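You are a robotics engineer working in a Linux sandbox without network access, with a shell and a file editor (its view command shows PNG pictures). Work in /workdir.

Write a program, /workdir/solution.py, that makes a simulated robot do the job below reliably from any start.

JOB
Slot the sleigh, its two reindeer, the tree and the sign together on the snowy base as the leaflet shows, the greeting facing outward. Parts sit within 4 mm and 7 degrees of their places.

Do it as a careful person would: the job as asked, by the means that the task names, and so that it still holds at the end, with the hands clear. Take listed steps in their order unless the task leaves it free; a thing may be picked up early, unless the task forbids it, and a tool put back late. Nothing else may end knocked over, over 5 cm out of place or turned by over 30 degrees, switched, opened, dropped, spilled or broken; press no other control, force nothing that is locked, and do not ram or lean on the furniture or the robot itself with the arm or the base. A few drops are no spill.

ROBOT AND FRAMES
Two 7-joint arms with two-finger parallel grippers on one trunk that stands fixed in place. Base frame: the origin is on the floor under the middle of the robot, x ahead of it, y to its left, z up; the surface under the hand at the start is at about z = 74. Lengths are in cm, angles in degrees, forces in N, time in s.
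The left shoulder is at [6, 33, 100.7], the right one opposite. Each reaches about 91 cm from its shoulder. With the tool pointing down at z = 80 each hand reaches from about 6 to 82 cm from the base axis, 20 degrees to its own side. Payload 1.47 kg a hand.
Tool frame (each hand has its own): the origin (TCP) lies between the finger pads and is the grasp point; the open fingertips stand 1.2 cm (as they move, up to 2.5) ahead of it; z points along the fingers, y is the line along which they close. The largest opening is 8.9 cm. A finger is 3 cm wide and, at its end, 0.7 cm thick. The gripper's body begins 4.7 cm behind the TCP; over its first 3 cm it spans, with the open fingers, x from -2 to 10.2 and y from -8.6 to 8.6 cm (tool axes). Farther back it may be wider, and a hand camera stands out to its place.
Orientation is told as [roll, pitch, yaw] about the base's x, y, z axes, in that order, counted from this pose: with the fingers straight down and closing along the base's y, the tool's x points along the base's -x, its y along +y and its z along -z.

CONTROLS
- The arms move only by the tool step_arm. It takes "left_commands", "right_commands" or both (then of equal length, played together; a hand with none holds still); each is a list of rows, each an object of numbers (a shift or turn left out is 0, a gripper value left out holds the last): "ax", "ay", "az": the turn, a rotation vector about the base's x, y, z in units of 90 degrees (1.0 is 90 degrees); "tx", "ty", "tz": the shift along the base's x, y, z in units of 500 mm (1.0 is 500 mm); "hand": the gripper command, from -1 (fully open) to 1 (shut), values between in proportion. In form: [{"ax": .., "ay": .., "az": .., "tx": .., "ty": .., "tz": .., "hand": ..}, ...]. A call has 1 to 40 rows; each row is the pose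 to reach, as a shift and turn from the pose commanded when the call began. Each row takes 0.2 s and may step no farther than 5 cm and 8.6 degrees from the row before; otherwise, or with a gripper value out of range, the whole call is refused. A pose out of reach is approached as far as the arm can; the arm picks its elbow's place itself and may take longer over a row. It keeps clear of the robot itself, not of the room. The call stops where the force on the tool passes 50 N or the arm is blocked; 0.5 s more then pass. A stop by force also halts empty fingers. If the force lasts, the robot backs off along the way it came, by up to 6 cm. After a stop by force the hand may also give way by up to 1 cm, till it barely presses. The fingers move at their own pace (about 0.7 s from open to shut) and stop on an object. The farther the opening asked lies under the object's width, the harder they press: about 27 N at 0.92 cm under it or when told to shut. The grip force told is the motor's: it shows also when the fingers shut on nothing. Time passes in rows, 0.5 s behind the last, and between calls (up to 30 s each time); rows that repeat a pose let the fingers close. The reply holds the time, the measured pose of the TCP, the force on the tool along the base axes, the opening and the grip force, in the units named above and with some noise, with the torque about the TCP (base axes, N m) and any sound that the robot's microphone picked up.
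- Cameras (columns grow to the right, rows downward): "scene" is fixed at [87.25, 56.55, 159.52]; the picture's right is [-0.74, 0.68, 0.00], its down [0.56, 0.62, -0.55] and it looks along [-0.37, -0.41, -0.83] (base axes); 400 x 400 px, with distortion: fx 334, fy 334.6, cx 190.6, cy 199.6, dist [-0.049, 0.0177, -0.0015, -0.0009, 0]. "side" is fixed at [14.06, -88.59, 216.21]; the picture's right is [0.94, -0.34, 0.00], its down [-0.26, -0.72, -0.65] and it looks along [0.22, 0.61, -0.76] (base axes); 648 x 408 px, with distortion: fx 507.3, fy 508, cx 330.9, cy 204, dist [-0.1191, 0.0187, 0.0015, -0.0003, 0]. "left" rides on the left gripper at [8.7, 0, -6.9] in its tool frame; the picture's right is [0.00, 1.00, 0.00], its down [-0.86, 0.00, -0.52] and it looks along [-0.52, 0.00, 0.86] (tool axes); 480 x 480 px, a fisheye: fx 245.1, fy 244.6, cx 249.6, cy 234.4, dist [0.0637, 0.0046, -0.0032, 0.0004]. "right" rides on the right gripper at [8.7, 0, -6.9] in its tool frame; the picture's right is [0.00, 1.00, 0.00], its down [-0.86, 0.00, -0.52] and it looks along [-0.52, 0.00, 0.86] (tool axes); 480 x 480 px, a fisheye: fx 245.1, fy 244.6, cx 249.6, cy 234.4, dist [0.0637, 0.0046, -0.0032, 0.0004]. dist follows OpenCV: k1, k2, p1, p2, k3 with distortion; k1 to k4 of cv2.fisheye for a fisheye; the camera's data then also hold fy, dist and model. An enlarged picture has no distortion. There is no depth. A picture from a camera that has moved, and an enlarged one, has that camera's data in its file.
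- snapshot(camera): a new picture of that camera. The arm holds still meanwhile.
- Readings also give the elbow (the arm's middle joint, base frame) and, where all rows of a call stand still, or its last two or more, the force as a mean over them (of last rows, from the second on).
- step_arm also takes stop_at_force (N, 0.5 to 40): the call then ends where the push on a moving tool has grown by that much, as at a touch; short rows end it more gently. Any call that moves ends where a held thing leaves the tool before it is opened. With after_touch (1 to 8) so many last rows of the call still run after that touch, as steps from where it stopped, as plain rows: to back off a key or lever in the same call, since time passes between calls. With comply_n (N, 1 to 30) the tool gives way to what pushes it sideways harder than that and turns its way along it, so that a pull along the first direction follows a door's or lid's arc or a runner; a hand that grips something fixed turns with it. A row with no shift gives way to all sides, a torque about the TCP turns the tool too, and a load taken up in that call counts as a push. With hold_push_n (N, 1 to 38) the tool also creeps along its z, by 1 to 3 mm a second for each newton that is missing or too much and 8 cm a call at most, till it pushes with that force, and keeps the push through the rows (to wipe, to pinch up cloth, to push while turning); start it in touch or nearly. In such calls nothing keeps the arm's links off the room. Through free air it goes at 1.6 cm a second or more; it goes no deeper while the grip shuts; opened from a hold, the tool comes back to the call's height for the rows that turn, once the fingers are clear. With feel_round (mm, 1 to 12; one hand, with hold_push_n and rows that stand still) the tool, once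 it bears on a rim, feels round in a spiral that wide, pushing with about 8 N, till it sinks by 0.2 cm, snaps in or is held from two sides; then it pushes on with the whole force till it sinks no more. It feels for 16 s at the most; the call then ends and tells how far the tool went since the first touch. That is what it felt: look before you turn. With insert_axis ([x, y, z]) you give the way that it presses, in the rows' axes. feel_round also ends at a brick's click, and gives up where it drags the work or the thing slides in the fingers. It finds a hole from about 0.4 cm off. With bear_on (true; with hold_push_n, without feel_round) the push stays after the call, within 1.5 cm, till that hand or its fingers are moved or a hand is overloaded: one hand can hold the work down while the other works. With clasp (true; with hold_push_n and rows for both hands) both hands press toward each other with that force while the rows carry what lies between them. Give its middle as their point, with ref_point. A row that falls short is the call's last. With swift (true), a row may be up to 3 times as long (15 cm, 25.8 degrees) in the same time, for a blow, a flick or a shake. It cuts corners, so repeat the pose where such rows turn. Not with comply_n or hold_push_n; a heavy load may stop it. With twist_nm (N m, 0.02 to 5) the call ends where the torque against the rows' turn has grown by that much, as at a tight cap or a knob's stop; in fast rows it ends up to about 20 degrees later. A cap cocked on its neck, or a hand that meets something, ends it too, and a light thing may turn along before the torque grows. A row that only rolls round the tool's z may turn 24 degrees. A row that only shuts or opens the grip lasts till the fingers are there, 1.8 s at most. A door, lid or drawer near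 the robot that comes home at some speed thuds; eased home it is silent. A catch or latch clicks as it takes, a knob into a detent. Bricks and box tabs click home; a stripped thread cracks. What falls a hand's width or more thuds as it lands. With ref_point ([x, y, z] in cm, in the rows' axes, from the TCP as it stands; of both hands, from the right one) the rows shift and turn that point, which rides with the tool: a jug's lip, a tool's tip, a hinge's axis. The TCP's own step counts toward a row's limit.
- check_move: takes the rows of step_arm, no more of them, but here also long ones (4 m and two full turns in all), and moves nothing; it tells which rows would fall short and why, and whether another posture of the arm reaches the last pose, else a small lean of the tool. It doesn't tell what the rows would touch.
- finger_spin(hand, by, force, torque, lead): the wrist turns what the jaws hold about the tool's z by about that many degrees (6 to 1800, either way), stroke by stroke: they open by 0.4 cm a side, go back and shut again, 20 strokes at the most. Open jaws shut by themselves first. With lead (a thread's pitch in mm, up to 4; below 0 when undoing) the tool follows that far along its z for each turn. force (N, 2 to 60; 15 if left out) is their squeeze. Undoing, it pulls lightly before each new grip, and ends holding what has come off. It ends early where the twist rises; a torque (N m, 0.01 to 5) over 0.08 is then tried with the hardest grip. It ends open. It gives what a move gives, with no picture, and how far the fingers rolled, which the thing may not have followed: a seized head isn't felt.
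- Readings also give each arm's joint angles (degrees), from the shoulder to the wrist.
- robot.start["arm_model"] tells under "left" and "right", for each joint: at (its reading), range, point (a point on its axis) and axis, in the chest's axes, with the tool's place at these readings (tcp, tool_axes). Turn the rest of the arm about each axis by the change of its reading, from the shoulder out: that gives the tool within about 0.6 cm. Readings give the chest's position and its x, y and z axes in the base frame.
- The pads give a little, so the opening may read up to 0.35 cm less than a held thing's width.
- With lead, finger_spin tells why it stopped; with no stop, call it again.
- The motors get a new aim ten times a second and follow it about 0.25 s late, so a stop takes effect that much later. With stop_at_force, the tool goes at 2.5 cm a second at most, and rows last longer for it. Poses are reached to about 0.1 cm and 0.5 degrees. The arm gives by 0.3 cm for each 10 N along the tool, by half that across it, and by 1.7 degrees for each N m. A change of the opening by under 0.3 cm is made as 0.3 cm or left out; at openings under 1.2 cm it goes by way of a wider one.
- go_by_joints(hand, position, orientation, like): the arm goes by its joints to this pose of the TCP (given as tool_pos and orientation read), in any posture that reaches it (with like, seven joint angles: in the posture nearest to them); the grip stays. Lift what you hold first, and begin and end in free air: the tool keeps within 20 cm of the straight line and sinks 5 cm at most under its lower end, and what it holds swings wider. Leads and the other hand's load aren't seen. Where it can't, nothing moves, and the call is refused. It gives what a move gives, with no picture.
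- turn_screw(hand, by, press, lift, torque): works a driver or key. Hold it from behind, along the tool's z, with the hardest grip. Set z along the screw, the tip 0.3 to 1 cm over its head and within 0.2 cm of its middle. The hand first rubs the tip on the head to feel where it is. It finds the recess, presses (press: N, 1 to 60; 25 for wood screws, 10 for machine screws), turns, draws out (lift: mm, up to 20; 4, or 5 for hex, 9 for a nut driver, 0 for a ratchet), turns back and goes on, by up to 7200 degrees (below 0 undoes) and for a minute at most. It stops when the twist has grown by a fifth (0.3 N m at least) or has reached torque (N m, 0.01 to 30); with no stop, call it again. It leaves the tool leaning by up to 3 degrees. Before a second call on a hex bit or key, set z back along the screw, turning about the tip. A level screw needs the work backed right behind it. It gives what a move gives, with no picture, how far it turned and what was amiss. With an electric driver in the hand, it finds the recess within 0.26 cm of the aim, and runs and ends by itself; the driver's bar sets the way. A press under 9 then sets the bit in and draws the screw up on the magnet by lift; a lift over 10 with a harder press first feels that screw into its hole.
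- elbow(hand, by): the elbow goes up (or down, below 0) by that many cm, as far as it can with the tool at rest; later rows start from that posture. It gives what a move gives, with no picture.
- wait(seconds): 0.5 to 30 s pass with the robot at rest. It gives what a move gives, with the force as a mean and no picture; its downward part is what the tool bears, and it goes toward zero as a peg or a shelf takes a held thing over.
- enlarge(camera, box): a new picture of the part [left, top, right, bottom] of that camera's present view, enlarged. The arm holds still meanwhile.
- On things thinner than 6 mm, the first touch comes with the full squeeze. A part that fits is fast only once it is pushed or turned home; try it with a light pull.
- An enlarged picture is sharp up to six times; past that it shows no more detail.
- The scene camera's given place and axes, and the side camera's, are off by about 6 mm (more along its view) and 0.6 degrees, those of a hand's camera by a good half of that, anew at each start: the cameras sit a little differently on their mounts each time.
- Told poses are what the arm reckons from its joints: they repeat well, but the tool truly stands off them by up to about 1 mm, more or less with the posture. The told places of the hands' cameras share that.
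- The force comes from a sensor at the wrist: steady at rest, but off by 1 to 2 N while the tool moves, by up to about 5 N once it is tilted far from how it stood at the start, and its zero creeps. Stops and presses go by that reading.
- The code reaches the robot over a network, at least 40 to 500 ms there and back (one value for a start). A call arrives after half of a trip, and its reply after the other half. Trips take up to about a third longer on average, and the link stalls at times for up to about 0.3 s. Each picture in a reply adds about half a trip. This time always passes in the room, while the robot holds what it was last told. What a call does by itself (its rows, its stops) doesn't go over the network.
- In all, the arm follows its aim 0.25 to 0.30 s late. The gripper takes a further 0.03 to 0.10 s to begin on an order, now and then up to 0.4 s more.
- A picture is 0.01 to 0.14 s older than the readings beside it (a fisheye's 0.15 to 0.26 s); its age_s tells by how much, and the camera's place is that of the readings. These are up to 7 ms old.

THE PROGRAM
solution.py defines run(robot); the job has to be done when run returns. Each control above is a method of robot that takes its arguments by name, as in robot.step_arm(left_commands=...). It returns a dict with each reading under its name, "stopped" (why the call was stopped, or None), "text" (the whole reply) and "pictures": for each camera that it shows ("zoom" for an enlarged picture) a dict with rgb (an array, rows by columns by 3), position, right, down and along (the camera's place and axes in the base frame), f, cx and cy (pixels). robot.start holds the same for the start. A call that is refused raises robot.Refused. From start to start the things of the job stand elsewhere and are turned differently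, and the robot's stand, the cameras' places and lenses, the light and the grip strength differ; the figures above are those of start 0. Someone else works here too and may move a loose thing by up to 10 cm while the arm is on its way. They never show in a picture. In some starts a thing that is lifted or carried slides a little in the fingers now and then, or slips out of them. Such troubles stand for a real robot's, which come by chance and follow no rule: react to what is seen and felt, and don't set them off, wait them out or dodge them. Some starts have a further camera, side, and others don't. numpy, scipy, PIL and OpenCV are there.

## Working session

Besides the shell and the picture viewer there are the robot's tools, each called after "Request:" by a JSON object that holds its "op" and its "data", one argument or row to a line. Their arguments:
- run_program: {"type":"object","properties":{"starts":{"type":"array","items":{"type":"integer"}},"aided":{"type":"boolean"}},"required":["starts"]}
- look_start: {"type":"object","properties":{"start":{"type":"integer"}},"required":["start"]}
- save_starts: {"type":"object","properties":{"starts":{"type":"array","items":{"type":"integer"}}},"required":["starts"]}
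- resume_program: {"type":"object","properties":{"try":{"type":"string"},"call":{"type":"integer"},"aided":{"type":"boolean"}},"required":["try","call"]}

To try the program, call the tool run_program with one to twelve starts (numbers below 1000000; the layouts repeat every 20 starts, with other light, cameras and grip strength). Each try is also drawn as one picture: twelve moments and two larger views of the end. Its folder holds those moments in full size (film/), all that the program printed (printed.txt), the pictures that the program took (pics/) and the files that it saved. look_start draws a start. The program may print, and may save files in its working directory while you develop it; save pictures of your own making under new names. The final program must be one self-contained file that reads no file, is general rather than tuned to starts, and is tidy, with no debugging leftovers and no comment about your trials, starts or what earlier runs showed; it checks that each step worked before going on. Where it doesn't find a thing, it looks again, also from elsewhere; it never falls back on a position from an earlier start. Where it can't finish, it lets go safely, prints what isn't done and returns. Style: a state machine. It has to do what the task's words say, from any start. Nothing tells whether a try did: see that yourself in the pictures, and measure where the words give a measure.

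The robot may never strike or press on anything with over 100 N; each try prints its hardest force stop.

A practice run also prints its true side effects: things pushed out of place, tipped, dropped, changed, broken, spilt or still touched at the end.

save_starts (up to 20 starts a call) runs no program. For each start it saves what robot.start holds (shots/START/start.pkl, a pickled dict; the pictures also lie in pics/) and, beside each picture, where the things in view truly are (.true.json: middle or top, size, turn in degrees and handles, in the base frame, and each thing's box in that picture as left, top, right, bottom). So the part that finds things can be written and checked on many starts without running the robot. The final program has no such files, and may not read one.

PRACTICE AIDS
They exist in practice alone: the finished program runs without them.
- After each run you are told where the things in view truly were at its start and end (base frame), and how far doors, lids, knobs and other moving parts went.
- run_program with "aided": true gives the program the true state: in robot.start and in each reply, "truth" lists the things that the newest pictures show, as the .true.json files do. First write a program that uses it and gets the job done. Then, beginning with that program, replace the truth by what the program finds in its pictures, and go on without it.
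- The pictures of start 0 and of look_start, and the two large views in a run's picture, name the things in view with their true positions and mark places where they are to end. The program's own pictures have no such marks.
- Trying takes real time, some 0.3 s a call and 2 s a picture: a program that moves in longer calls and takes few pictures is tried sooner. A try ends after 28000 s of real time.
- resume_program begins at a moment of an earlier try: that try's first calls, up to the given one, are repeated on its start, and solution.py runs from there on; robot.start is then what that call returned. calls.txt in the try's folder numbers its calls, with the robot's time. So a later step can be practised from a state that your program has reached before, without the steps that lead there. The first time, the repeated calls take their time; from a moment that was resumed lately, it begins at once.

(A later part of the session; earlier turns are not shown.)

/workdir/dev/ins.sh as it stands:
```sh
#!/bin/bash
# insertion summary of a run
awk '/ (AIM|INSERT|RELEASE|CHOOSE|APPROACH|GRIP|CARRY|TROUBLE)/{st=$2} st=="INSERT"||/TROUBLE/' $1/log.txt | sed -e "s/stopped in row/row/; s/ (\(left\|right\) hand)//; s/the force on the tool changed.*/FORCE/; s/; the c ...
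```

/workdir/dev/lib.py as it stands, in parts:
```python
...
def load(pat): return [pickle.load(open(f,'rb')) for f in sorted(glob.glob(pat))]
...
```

```bash
cd /workdir; ls runs/010_start1/*.png runs/010_start10/*.png; tail -25 runs/010_start10/log.txt | cut -c1-260
```

```text
runs/010_start1/film.png
runs/010_start10/film.png
 153.9    left 9  [53.02 14.54 82.29] j7 35 w 0.29 F [-0.3 -0.4  0.2] err [-0.3  0.2 19.4] [ 0.1 -0.  -0. ] 
 153.9    fit [19] base 2 x [ 0.01 -0.01  0.01  0.03] sp [0.01 0.   0.01 0.03] share 0.93 1003 sup [0.83 0.92 0.85 0.93] 0.1s
 153.9    fit [19] wall 1 x [-0.01  0.06  0.22] sp [0.01 0.04 0.04] share 0.97 99 sup [0.95 0.96 0.95] 0.1s
 153.9 INSERT ('wall', 1)
 155.7    left 1  [52.97 14.57 81.5 ] j7 34 w 0.29 F [-0.2 -0.6  0.2] err [-0.1 -0.3 11.5] [ 0.2 -0.   0.1] 
 158.4    left 9 {'stop_at_force': 7} [53.02 14.51 80.27] j7 34 w 0.29 F [-1.4  0.9  4.9] err [-0.3  0.1 -0.8] [-0.2  0.1  0. ] 
 158.4 RELEASE ('wall', 1)
 160.1    left 1  [53.   14.51 80.27] j7 34 w 1.3 F [-0.4  0.   0.8]  
 163.1    left 11  [49.15 20.32 89.76] j7 47 w 1.3 F [-0.5 -0.3  0.1]  
 163.1    fit [20] base 3 x [-0.03 -0.05 -0.    0.01] sp [0.01 0.01 0.01 0.03] share 0.97 1202 sup [0.98 0.96 0.97 0.98] 0.1s
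 163.1    fit [20] wall 1 x [ 0.01  0.02 -0.03  0.17 -0.06  0.02] sp [0.02 0.01 0.03 0.08 0.1  0.06] share 0.95 952 sup [0.99 0.94 0.96 0.97 0.99 0.96] 0.1s
 163.1 CHOOSE ('wall', 1)
 163.1 APPROACH ('bearer', 2)
 167.6    left 12  [48.26 54.41 89.89] j7 27 w 1.3 F [-0.9 -0.5  0.4]  
 167.6    fit [21] left rack 9 x [-0.07 -0.03  0.09  0.22] sp [0.01 0.01 0.01 0.04] share 0.95 840 sup [0.9  0.97 0.94 0.94] 0.1s
 167.6    fit [21] bearer 1 x [-0.01 -0.  ] sp [0.03 0.01] share 0.96 135 sup [0.99 0.97] 0.0s
 167.6 GRIP ('bearer', 2)
 170.7    left 8  [52.43 52.82 81.18] j7 21 w 1.3 F [-0.8 -0.2  0.5]  
 172.9    left 7 {'stop_at_force': 5} [52.41 52.83 78.99] j7 19 w 1.3 F [-0.8  0.   0.3]  
 174.2    left 1  [52.41 52.83 78.99] j7 19 w 0.32 F [-0.6  0.1  0.5]  
 176.1    left 5  [52.43 52.81 80.53] j7 20 w 0.29 F [-0.5  0.   0.4]  
 176.1 CARRY ('bearer', 2)
 178.5    left 29  [52.61 50.07 90.96] j7 25 w 0.0 F [-0.8  0.3  0.2]  ['heard: thud', 'stopped in row 9 (left hand): the held thing left the tool; the commanded pose is now the measured one']
 178.5 TROUBLE the bearer slipped out
 178.5 GIVE_UP ('bearer', 2)
```

View /workdir/runs/010_start1/film.png

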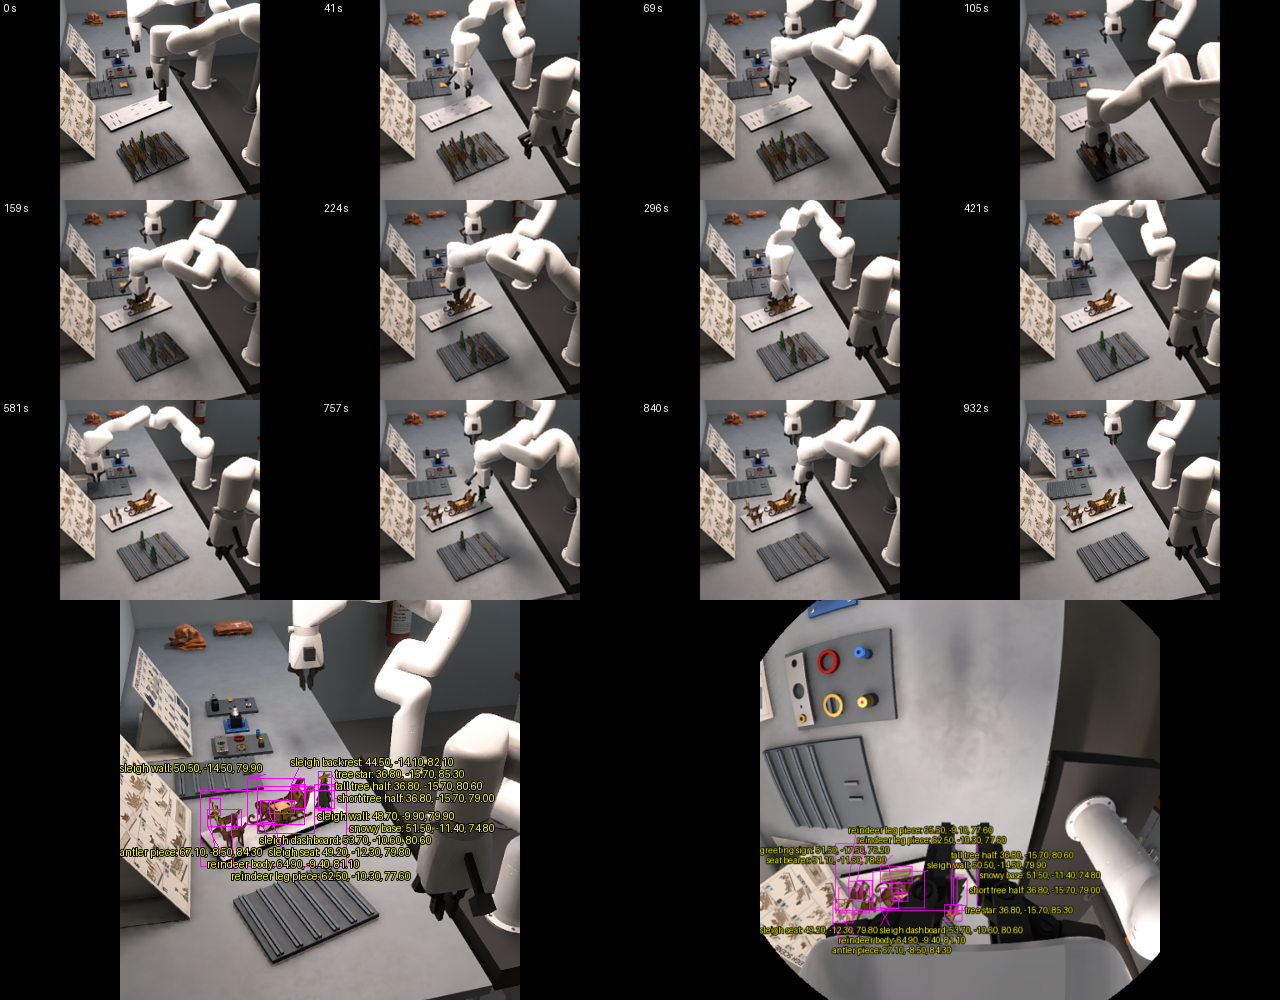

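View /workdir/runs/010_start10/film.png

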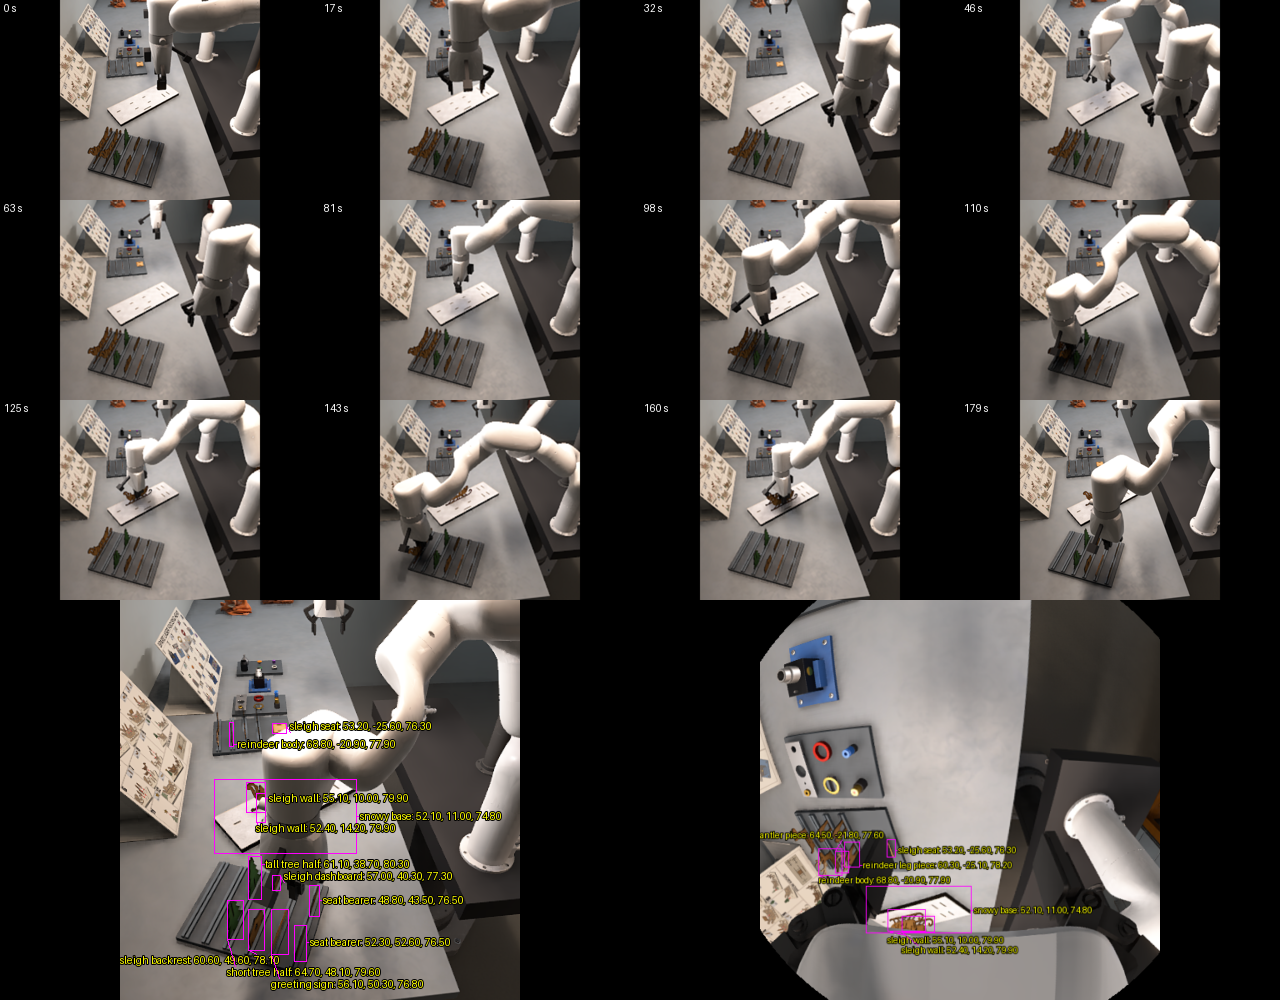

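```bash
cd /workdir; python - <<'P'
import json
t=json.load(open('shots/10/pics/000_scene.true.json'))
print(t.keys())
for th in t['things']: print(json.dumps(th)[:330])
P
dev/ins.sh runs/010_start1 | head -90
```

```text
dict_keys(['time_s', 'things'])
{"name": "snowy base", "centre": [52.1, 11.0, 74.8], "size": [38.0, 14.0, 1.6], "yaw": -147.0, "tilt": 0, "foot_top_z": [74.0, 75.6], "box": [94, 168, 238, 253]}
{"name": "sleigh wall", "centre": [66.9, 41.6, 80.5], "size": [17.8, 10.3, 0.3], "yaw": -111.0, "tilt": 90, "foot_top_z": [75.3, 85.6], "box": [77, 257, 123, 334]}
{"name": "seat bearer", "centre": [52.5, 52.9, 76.5], "size": [6.6, 2.3, 0.3], "yaw": -111.0, "tilt": 90, "foot_top_z": [75.3, 77.6], "box": [173, 326, 185, 362]}
{"name": "sleigh wall", "centre": [71.0, 40.0, 80.5], "size": [17.8, 10.3, 0.3], "yaw": -111.0, "tilt": 90, "foot_top_z": [75.3, 85.6], "box": [55, 253, 105, 329]}
{"name": "seat bearer", "centre": [48.8, 43.6, 76.5], "size": [6.6, 2.3, 0.3], "yaw": -111.0, "tilt": 90, "foot_top_z": [75.3, 77.6], "box": [189, 285, 198, 316]}
{"name": "sleigh backrest", "centre": [60.6, 49.6, 78.1], "size": [6.6, 5.6, 0.3], "yaw": -111.0, "tilt": 90, "foot_top_z": [75.3, 80.9], "box": [127, 309, 144, 349]}
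{"name": "sleigh dashboard", "centre": [57.0, 40.3, 77.3], "size": [6.6, 3.9, 0.3], "yaw": -111.0, "tilt": 90, "foot_top_z": [75.3, 79.2], "box": [147, 273, 160, 306]}
{"name": "sleigh seat", "centre": [53.2, -25.6, 76.3], "size": [5.6, 4.6, 0.3], "yaw": -86.0, "tilt": 0, "foot_top_z": [76.1, 76.4], "box": [152, 123, 167, 133]}
{"name": "short tree half", "centre": [64.7, 48.0, 79.6], "size": [6.6, 8.5, 0.3], "yaw": -111.0, "tilt": 90, "foot_top_z": [75.3, 83.8], "box": [106, 300, 122, 339]}
{"name": "tall tree half", "centre": [61.1, 38.7, 80.3], "size": [6.6, 10.0, 0.3], "yaw": -111.0, "tilt": 90, "foot_top_z": [75.3, 85.3], "box": [128, 256, 141, 299]}
{"name": "tree star", "centre": [52.2, 40.3, 77.2], "size": [3.8, 3.6, 0.3], "yaw": -111.0, "tilt": 90, "foot_top_z": [75.3, 79.0], "box": [172, 278, 179, 296]}
{"name": "greeting sign", "centre": [56.2, 50.3, 76.8], "size": [9.0, 2.9, 0.3], "yaw": -111.0, "tilt": 90, "foot_top_z": [75.3, 78.2], "box": [150, 309, 168, 354]}
{"name": "reindeer body", "centre": [68.8, -20.9, 77.9], "size": [9.2, 5.2, 0.3], "yaw": -86.0, "tilt": 90, "foot_top_z": [75.3, 80.5], "box": [109, 122, 113, 146]}
{"name": "reindeer leg piece", "centre": [59.8, -18.1, 78.2], "size": [3.0, 5.7, 0.3], "yaw": -86.0, "tilt": 90, "foot_top_z": [75.3, 81.0]}
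{"name": "reindeer leg piece", "centre": [60.3, -25.1, 78.2], "size": [3.0, 5.7, 0.3], "yaw": -86.0, "tilt": 90, "foot_top_z": [75.3, 81.0]}
{"name": "antler piece", "centre": [64.5, -21.8, 77.6], "size": [5.8, 4.5, 0.3], "yaw": -86.0, "tilt": 90, "foot_top_z": [75.3, 79.8]}
 117.6 INSERT ('wall', 0)
 119.7 left 1 F [-0.1 0.3 0.2] err [-0.1 -0.1 12. ] [-0.1 0. -0.2] 
 122.8 left 10 {'stop': 7} F [-0.9 1.5 4.3] err [-0.1 -0.1 -0.3] [-0.1 0. -0.2] 
 154.6 INSERT ('wall', 1)
 157.0 left 1 F [-0.3 0.1 0. ] err [-0.4 -0.6 12.4] [0.1 0. 0.1] 
 158.3 left 1 F [-0.1 0.1 0.1] err [ 0.3 0.3 12.4] [0.1 0. 0.1] 
 159.5 left 1 F [-0.1 0.1 0.2] err [ 0.2 0.2 12.3] [0.1 0. 0.1] 
 162.5 left 10 {'stop': 7} F [-0.6 0.3 0.6] err [ 0.2 -0.2 0.9] [0.1 0. 0.1] ['row 10: FORCE
 191.4 INSERT ('bearer', 2)
 193.8 left 1 F [-0.2 0.3 0. ] err [ 0.4 0.2 33.3] [-0.1 0.1 0.2] 
 198.1 left 16 {'stop': 7} F [-0.7 0.5 3.4] err [ 0. 0.1 -0.8] [ 0.3 -0. -0.3] 
 224.3 INSERT ('bearer', 3)
 226.6 left 1 F [-0.3 0.4 -0.2] err [ 0.2 -0.5 33.1] [-0.1 0.1 -0.2] 
 230.8 left 16 {'stop': 7} F [-1.2 0.5 3.2] err [ 0.8 0.1 -0.7] [-0.1 -0.1 -0.2] 
 267.7 INSERT ('seat', 4)
 270.0 right 1 F [ 0. 0.2 -0.2] err [ 0.2 -0.3 15.5] [-0. 0.1 0.2] 
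 272.4 right 10 {'stop': 7} F [-0.2 0. -0.2] err [-0. 0.3 11.2] [ 0.5 -0.2 -0.3] ['row 7: FORCE
 276.4 right 2 {'push': 10, 'feel_round': 3, } F [-0.3 0. 0.9] err [1. 0.9 2.2] [ 1.7 1.3 -0.9] ['went: [0.06, -0.01, -0.85]', 'row 2: it sank and bears again, or is held from two sides
 278.2 right 5 {'stop': 7} F [-0.1 -0.2 1. ] err [1.4 0.9 2.1] [ 1.7 1.4 -0.9] ['row 4: FORCE
 295.9 right 2 {'push': 10, 'feel_round': 5, } F [ 1.2 -0.6 5.6] err [-1.2 5.6 -5.6] [ 1.4 1.3 -0.7] ['went: [-0.39, 0.32, -0.72]']
 340.5 INSERT ('backrest', 5)
 342.9 left 1 F [-0.4 0.1 -0.1] err [ 1.1 0.2 43.4] [ 0. -0. -0.1] 
 344.1 left 1 F [-0.1 0.1 -0.2] err [-0.7 0.1 43.2] [0. 0.1 0.4] 
 345.4 left 1 F [ 0. 0.2 -0.2] err [ 0.4 -0.8 42.5] [ 0. 0.1 -0.2] 
 346.6 left 1 F [-0.2 0.2 -0.4] err [-0.3 1.1 42.7] [ 0. 0.1 -0.1] 
 351.4 left 19 {'stop': 7} F [-0.7 0.3 4.3] err [ 1.2 -0.5 0.2] [-0.2 -0.2 -0.1] 
 394.8 INSERT ('dashboard', 6)
 397.1 left 1 F [-0.2 0.2 -0.2] err [-0.5 -0.7 39.4] [ 0. 0. -0.] 
 398.4 left 1 F [-0.4 0.2 -0.2] err [ 0.1 0.4 40.8] [ 0. 0. -0.] 
 402.5 left 16 {'stop': 7} F [-0.6 1.3 0.2] err [1.1 0.2 1.7] [ 0.3 -0.4 0. ] ['row 16: FORCE
 443.4 INSERT ('leg', 7)
 445.6 right 1 F [ 0.1 0. -0.3] err [ 0.2 0. 12.4] [-0.2 -0.1 0. ] 
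 448.8 right 10 {'stop': 7} F [-1.6 -1.8 5.3] err [-0.3 0.4 -0.2] [0.4 0.1 0.1] 
 479.0 INSERT ('leg', 8)
 481.0 right 1 F [ 0.2 0. -0.2] err [-0.1 -0. 12.6] [-0.1 0.1 0.1] 
 483.7 right 9 {'stop': 7} F [-1.4 -1.2 4.6] err [-0.3 0.6 0.2] [0. 0.1 0.1] 
 514.7 INSERT ('leg', 9)
 517.0 right 1 F [ 0.3 -0.3 -0.3] err [-0.2 0.4 11.9] [ 0. -0. -0.1] 
 520.2 right 10 {'stop': 7} F [-0.3 -1.8 4.8] err [0.1 0.5 0.3] [ 0.1 -0. -0.1] 
 551.4 INSERT ('leg', 10)
 553.7 right 1 F [ 0. -0.3 -0.3] err [-0.1 0.6 11.4] [-0.1 -0. 0. ] 
 554.9 right 1 F [-0.1 0. -0.3] err [ 0.8 -0.3 12.7] [-0.1 -0. 0. ] 
 556.3 right 1 F [ 0. -0.3 0. ] err [ 0.3 0.5 11.3] [-0.1 -0. -0.1] 
 557.5 right 1 F [ 0.3 -0.2 -0.1] err [-0.5 -0.5 12.5] [-0.1 -0. 0. ] 
 560.4 right 9 {'stop': 7} F [-1.8 -1.8 5.1] err [-0.3 0.4 0. ] [-0.1 -0. 0. ] 
 597.1 INSERT ('body', 11)
 599.3 right 1 F [-0.4 -0.1 -0.2] err [-0.2 1. 23. ] [-0.1 0.2 0.3] 
 600.5 right 1 F [-0.2 -0.1 -0.1] err [ 0. -1.5 23.4] [-0.4 -0.2 -0.3] 
 601.9 right 1 F [ 0. -0.3 -0.1] err [-0. 0.4 23.4] [0.2 0. 0.1] 
 603.2 right 1 F [-0.2 -0.3 0. ] err [-0.2 0.2 23. ] [0.1 0.1 0.1] 
 607.3 right 14 {'stop': 7} F [-0.6 -0.4 4.6] err [ 1. 0.1 -0.1] [ 0.2 0.1 -0. ] 
 640.4 INSERT ('body', 12)
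 642.7 right 1 F [ 0. -0.4 0.1] err [ 0.5 -0. 23.6] [-0.2 -0.2 -0.1] 
 644.0 right 1 F [-0.2 -0.4 -0.2] err [ 0.4 0.3 22. ] [ 0.1 0.1 -0.1] 
 645.3 right 1 F [-0.3 -0.1 0.1] err [ 0.1 0.3 23.9] [ 0.2 0.2 -0.1] 
 646.5 right 1 F [ 0. -0.3 -0.3] err [-0.7 -0.7 22.3] [-0.1 -0.2 -0.1] 
 650.1 right 13 {'stop': 7} F [-0.1 -0.9 4.6] err [1.6 0.3 0.3] [-0.1 -0.2 0.4] 
 676.8 INSERT ('antlers', 13)
 679.0 right 1 F [-0.1 -0.2 -0.1] err [-0. 0.2 18.9] [-0.1 0.1 -0. ] 
 682.6 right 13 {'stop': 7} F [ 0.2 -0.4 4.3] err [-0.1 1. -0.4] [ 0.4 -0.1 -0. ] 
 711.6 INSERT ('antlers', 14)
 713.9 right 1 F [-0.1 -0.3 -0.1] err [-0.2 0.1 18.9] [-0.2 0. 0. ] 
 717.5 right 13 {'stop': 7} F [ 0.1 -0.2 2.5] err [ 0.1 -0.2 -1.6] [ 0.3 -0.3 0. ] 
 756.7 INSERT ('short tree', 15)
 759.0 left 1 F [-0.6 -0.3 -0.4] err [-0.9 -0.4 13.1] [-0.4 0.2 -0.4] 
 760.3 left 1 F [-0.3 0.2 -0.4] err [ 0. 0.7 11.7] [ 0. -0.1 0.1] 
 761.5 left 1 F [-0.4 0. -0.3] err [ 0.3 -1. 11.8] [ 0. -0.1 0.1] 
 762.8 left 1 F [-0.5 0.1 -0.5] err [-0.1 0.8 11.9] [ 0. -0.1 0.1] 
 765.8 left 10 {'stop': 7} F [-1.3 1.9 5.3] err [0. 0.6 0.4] [ 0. 0.1 -0.2] 
 797.2 INSERT ('tall tree', 16)
 799.4 left 1 F [-0.2 -0.1 0.1] err [ 1.1 0.6 79.2] [ 0. -0.2 0. ] 
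 800.6 left 1 F [-0.6 0.1 -0.3] err [ 0.6 -0.2 79.1] [ 0. -0.2 0. ] 
 802.0 left 1 F [-0.5 0. -0.4] err [-1.9 0.3 78.4] [-0.2 0.6 0. ] 
 803.2 left 1 F [-0.4 0. -0.4] err [ 0.6 0.1 79.5] [ 0. -0.2 0. ] 
 807.4 left 27 {'stop': 7} F [-0.4 0.1 3.1] err [ 1.4 -0.7 36.6] [ 0.1 -0.5 0. ] ['row 16: FORCE
 820.6 left 2 {'push': 10, 'feel_round': 3, } F [-0.4 0.3 1. ] err [ 3.4 -0.6 7.3] [ 0.6 -2. -0.2] ['went: [-0.17, 0.08, -2.92]', 'row 2: it sank and bears again, or is held from two sides
 822.3 left 7 {'stop': 7} F [-0.2 0. -0.3] err [ 4. -0.7 6.8] [ 0.6 -2.1 -0.2] ['row 3: FORCE
 840.4 left 2 {'push': 10, 'feel_round': 5, } F [ 4. -0.9 7.7] err [ 2.5 -2.7 -2.5] [ 1.6 -3.1 0.1] ['went: [-0.53, 0.21, -0.31]']
 873.4 INSERT ('star', 17)
 875.8 left 1 F [-0.5 -0.1 -0.4] err [ 0.8 0.7 24.4] [-0.2 -0. -0. ] 
 877.0 left 1 F [-0.2 0. -0.2] err [-0.4 -0.4 24.4] [-0.1 -0. -0. ] 
 878.2 left 1 F [-0.5 0. -0.2] err [ 0.4 0.3 23. ] [-0.2 -0. -0. ] 
 879.6 left 1 F [-0.5 -0.2 -0.2] err [-0.1 -0.2 24.1] [ 0.6 0.1 -0. ] 
 883.3 left 13 {'stop': 7} F [-0.3 0.2 3.1] err [-0.6 0.9 -0.5] [-0. 0.2 -0.1] 
 913.5 INSERT ('sign', 18)
 916.0 left 1 F [-0.4 -0.3 -0.5] err [ 0.3 0.7 11.7] [-0. -0.1 0.1] 
 917.3 left 1 F [-0.6 -0.1 -0.3] err [-0.4 -0.2 11.6] [-0. -0.1 0.1] 
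 920.4 left 10 {'stop': 7} F [-1.4 0.9 2.3] err [ 0.5 0.2 -1.5] [ 0.3 0.2 -0.3] 
```

```bash
cd /workdir; cat dev/x1.py | head -60; grep -h "left the tool" runs/*/log.txt | cut -c1-220; tail -12 runs/010_start5/log.txt | cut -c1-200; grep -n "fit \[\(88\|89\|90\|91\)\]" runs/010_start5/log.txt | cut -c1-200
```

```text
def run(robot):
    j=Job(robot); g=j.rig; _S['job']=j
    j.survey(); j.uncalibrated=[g.arms['left']]; j.calibrate(); arm=g.arms['left']; base=g.base
    def rel(): 
        v=arm.look(apply(base.pose,[0,0,0])); ok=refit(g,base,[v],apply(base.pose,[0,0,0]),1.5); return ok
    def raw(rows,**kw): return g.call('step_arm',left_commands=rows,**kw)
    for N,way,op in ((15,(-1,0),8.88),(32,(-1,0),8.88),(25,(0,1),8.88),(25,(1,0),8.88),(25,(0,-1),0),(25,(-1,0),0)):
        _,press=plan_press(g,base,base.pose); press=min((flat(0,0,tip_lead(op),y)@DOWN for y in (90,270)),key=lambda P:abs(arm.roll_at(base.pose@P)))
        arm.travel(raised(base.pose@press,4),op); rel()
        arm.follow(descent(arm,raised(base.pose@press,-.3),[.3]),stop_at_force=4)
        raw([{}]*6,hold_push_n=N,bear_on=True); b0=base.pose; t0=arm.pose
        for k in range(3):
            raw([dict(tx=way[0]*a*.4/50,ty=way[1]*a*.4/50) for a in range(1,5)],hold_push_n=N,bear_on=True); ok=rel()
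            log('DRAG',N,way,op,'tool',(arm.pose-t0)[:3,3],turn_of(arm.pose@inv(t0)),'base',(base.pose-b0)[:3,3],round(yaw_of(inv(b0)@base.pose),1),'F',arm.force,bool(ok))
        arm.move(raised(arm.pose,5)); arm.move(raised(arm.pose,2)); rel()
    rng=np.random.default_rng(0)
    for gain in (0,.3):
        aim=arm.pose
        def go(T,poses):
            nonlocal aim
            rows=[]
            for P in poses:
                d,w=difference(P,aim); rows.append(dict(zip(('tx','ty','tz','ax','ay','az'),map(float,np.r_[d/50,w/90]))))
            raw(rows); d,w=difference(arm.pose,T); aim=pose(T[:3,3]+gain*d,gain*w)@pose(-T[:3,3])@T; return (10*d).round(1),w.round(1)
        for k in range(7):
            P=np.r_[rng.uniform(42,60),rng.uniform(5,35),84]; yaw=yaw_for_roll(arm,P,rng.uniform(-60,60)); T=tool_at(P,yaw); out=[]
            U=raised(T,10); out+=go(U,arm.line(arm.pose,U,arm.roll)+[U])
            U=raised(T,2); out+=go(U,arm.line(arm.pose,U,pace=2)+[U]); out+=go(U,[U])[:1]
            for h in (1.2,.6,0): out+=go(raised(T,h),descent(arm,raised(T,h),[h]))[:1]
            log('ALIGN',gain,*out)
 112.0    left 5  [42.82  7.07 80.09] j7 56 w 8.88 F [0.1 0.4 0. ]  ['stopped in row 3 (left hand): the held thing left the tool; the commanded pose is now the measured one']
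 112.0 TROUBLE stopped in row 3 (left hand): the held thing left the tool; the commanded pose is now the measured one
 178.5    left 29  [52.61 50.07 90.96] j7 25 w 0.0 F [-0.8  0.3  0.2]  ['heard: thud', 'stopped in row 9 (left hand): the held thing left the tool; the commanded pose is now the measured one']
  58.2    left 3  [49.18 12.09 79.79] j7 -50 w 8.88 F [-0.1  0.3 -0.3]  ['stopped in row 3 (left hand): the held thing left the tool; the commanded pose is now the measured one']
  73.7    left 4 {'hold_push_n': 32, 'bear_on': True} [51.01 11.84 76.84] j7 -45 w 8.92 F [0.6 0.1 3.3]  ['stopped in row 4 (left hand): the held thing left the tool; the commanded pose is now the measured one']
  88.3    left 4 {'hold_push_n': 25, 'bear_on': True} [53.9  13.57 76.78] j7 -53 w 9.0 F [0.  0.8 1.3]  ['stopped in row 4 (left hand): the held thing left the tool; the commanded pose is now the measured one']
  91.0    left 3  [53.85 15.07 79.01] j7 -56 w 8.88 F [-0.2  0.3 -0.1]  ['stopped in row 3 (left hand): the held thing left the tool; the commanded pose is now the measured one']
 107.2    left 3  [58.43 12.02 80.35] j7 -54 w 8.88 F [-0.1  0.1 -0.1]  ['stopped in row 3 (left hand): the held thing left the tool; the commanded pose is now the measured one']
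  66.8    left 3  [50.56 -5.96 79.18] j7 -64 w 8.88 F [ 0.1  0.  -0.5]  ['stopped in row 3 (left hand): the held thing left the tool; the commanded pose is now the measured one']
  87.4    left 3  [50.52 -6.07 78.96] j7 -64 w 8.88 F [ 0.1 -0.1 -0.2]  ['stopped in row 3 (left hand): the held thing left the tool; the commanded pose is now the measured one']
 106.2    left 4 {'hold_push_n': 25, 'bear_on': True} [50.92 -4.17 76.61] j7 -66 w 9.0 F [1.4 0.6 2.1]  ['stopped in row 3 (left hand): the held thing left the tool; the commanded pose is now the measured one']
 128.5    left 3  [55.72 -6.25 80.01] j7 -70 w 8.88 F [ 0.1 -0.4 -0.4]  ['stopped in row 3 (left hand): the held thing left the tool; the commanded pose is now the measured one']
  96.8    left 3  [65.23 10.79 78.57] j7 -41 w 8.89 F [ 0.6 -0.2  0. ]  ['stops so far: 1', 'stopped in row 3 (left hand): the held thing left the tool; the commanded pose is now the measured one']
 770.7    left 1  [56.69 -8.44 80.07] j7 -49 w 0.28 F [ 0.  -0.2 -0.4] err [-0.8 -0.5 11.9] [-0.   0.  -0.2] 
 771.5    left 1  [56.63 -8.32 80.08] j7 -49 w 0.28 F [ 0.1 -0.4 -0.5] err [ 0.2  0.4 12. ] [-0.   0.  -0.2] 
 774.2    left 10 {'stop_at_force': 7} [56.68 -8.4  78.96] j7 -49 w 0.28 F [-1.5  2.1  4.4] err [-0.5 -0.4  0.8] [-0.1  0.1  0.2] 
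 774.2 RELEASE ('sign', 18)
 775.6    left 1  [56.66 -8.4  78.95] j7 -49 w 1.28 F [ 0.1 -0.1 -0.5]  
 778.9    left 13  [50.   -6.15 91.35] j7 -47 w 1.28 F [ 0.2  0.  -0.2]  
 778.9    fit [92] base 20 x [-0.09  0.01  0.06 -0.02] sp [0.01 0.   0.01 0.03] share 0.92 612 sup [0.92 0.92 0.9  0.93] 0.2s
 778.9    fit [92] sign 1 x [-0.02 -0.02 -0.04 -0.56  0.16 -0.01] sp [0.04 0.03 0.11 0.73 0.83 0.26] share 0.98 172 sup [1.   0.98 0.97 0.97 0.97 0.96] 0.0s
 778.9 CHOOSE ('sign', 18)
 778.9 FINISH ('sign', 18)
 785.5    left 28  [37.53 37.53 98.24] j7 19 w 1.28 F [ 0.4 -0.5 -0.4]  
 787.9    left 9  [ 34.03  49.98 100.  ] j7 44 w 1.28 F [ 0.2 -0.6 -0.8]  
582: 747.5    fit [88] left rack 2 x [ 0.44  0.02 -0.  ] sp [0.04 0.01 0.08] share 0.99 578 sup [0.98 0.99 0.99] 0.0s
583: 747.5    fit [88] left rack 2 x [ 0.3   0.3  -0.22] sp [0.06 0.01 0.12] share 0.47 499 sup [0.43 0.47 0.43] 0.0s
584: 747.5    fit [88] left rack 2 x [ 0.4  -0.42 -0.08] sp [0.05 0.01 0.09] share 0.66 628 sup [0.41 0.68 0.67] 0.0s
585: 747.5    fit [88] left rack 2 x [ 0.4   0.26 -0.21] sp [0.06 0.01 0.15] share 0.31 494 sup [0.26 0.29 0.28] 0.0s
589: 749.9    fit [89] left rack 2 x [-0.18  0.01  0.1  -0.02] sp [0.02 0.01 0.01 0.04] share 0.93 647 sup [0.56 0.94 0.96 0.89] 0.0s
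590: 749.9    fit [89] sign 1 x [ 0.31 -0.  ] sp [0.02 0.01] share 0.99 183 sup [0.96 1.  ] 0.0s
599: 766.5    fit [90] base 19 x [0.07 0.03 0.01 0.1 ] sp [0.01 0.01 0.01 0.03] share 0.94 701 sup [0.93 0.96 0.92 0.96] 0.2s
602: 769.5    fit [91] base 19 x [-0.02  0.06 -0.07 -0.05] sp [0.01 0.01 0.01 0.04] share 0.89 256 sup [0.71 0.92 0.71 0.93] 0.2s
603: 769.5    fit [91] sign 1 x [-0.02  0.08  0.08] sp [0.01 0.25 0.12] share 0.67 102 sup [0.71 0.64 0.87] 0.0s
```

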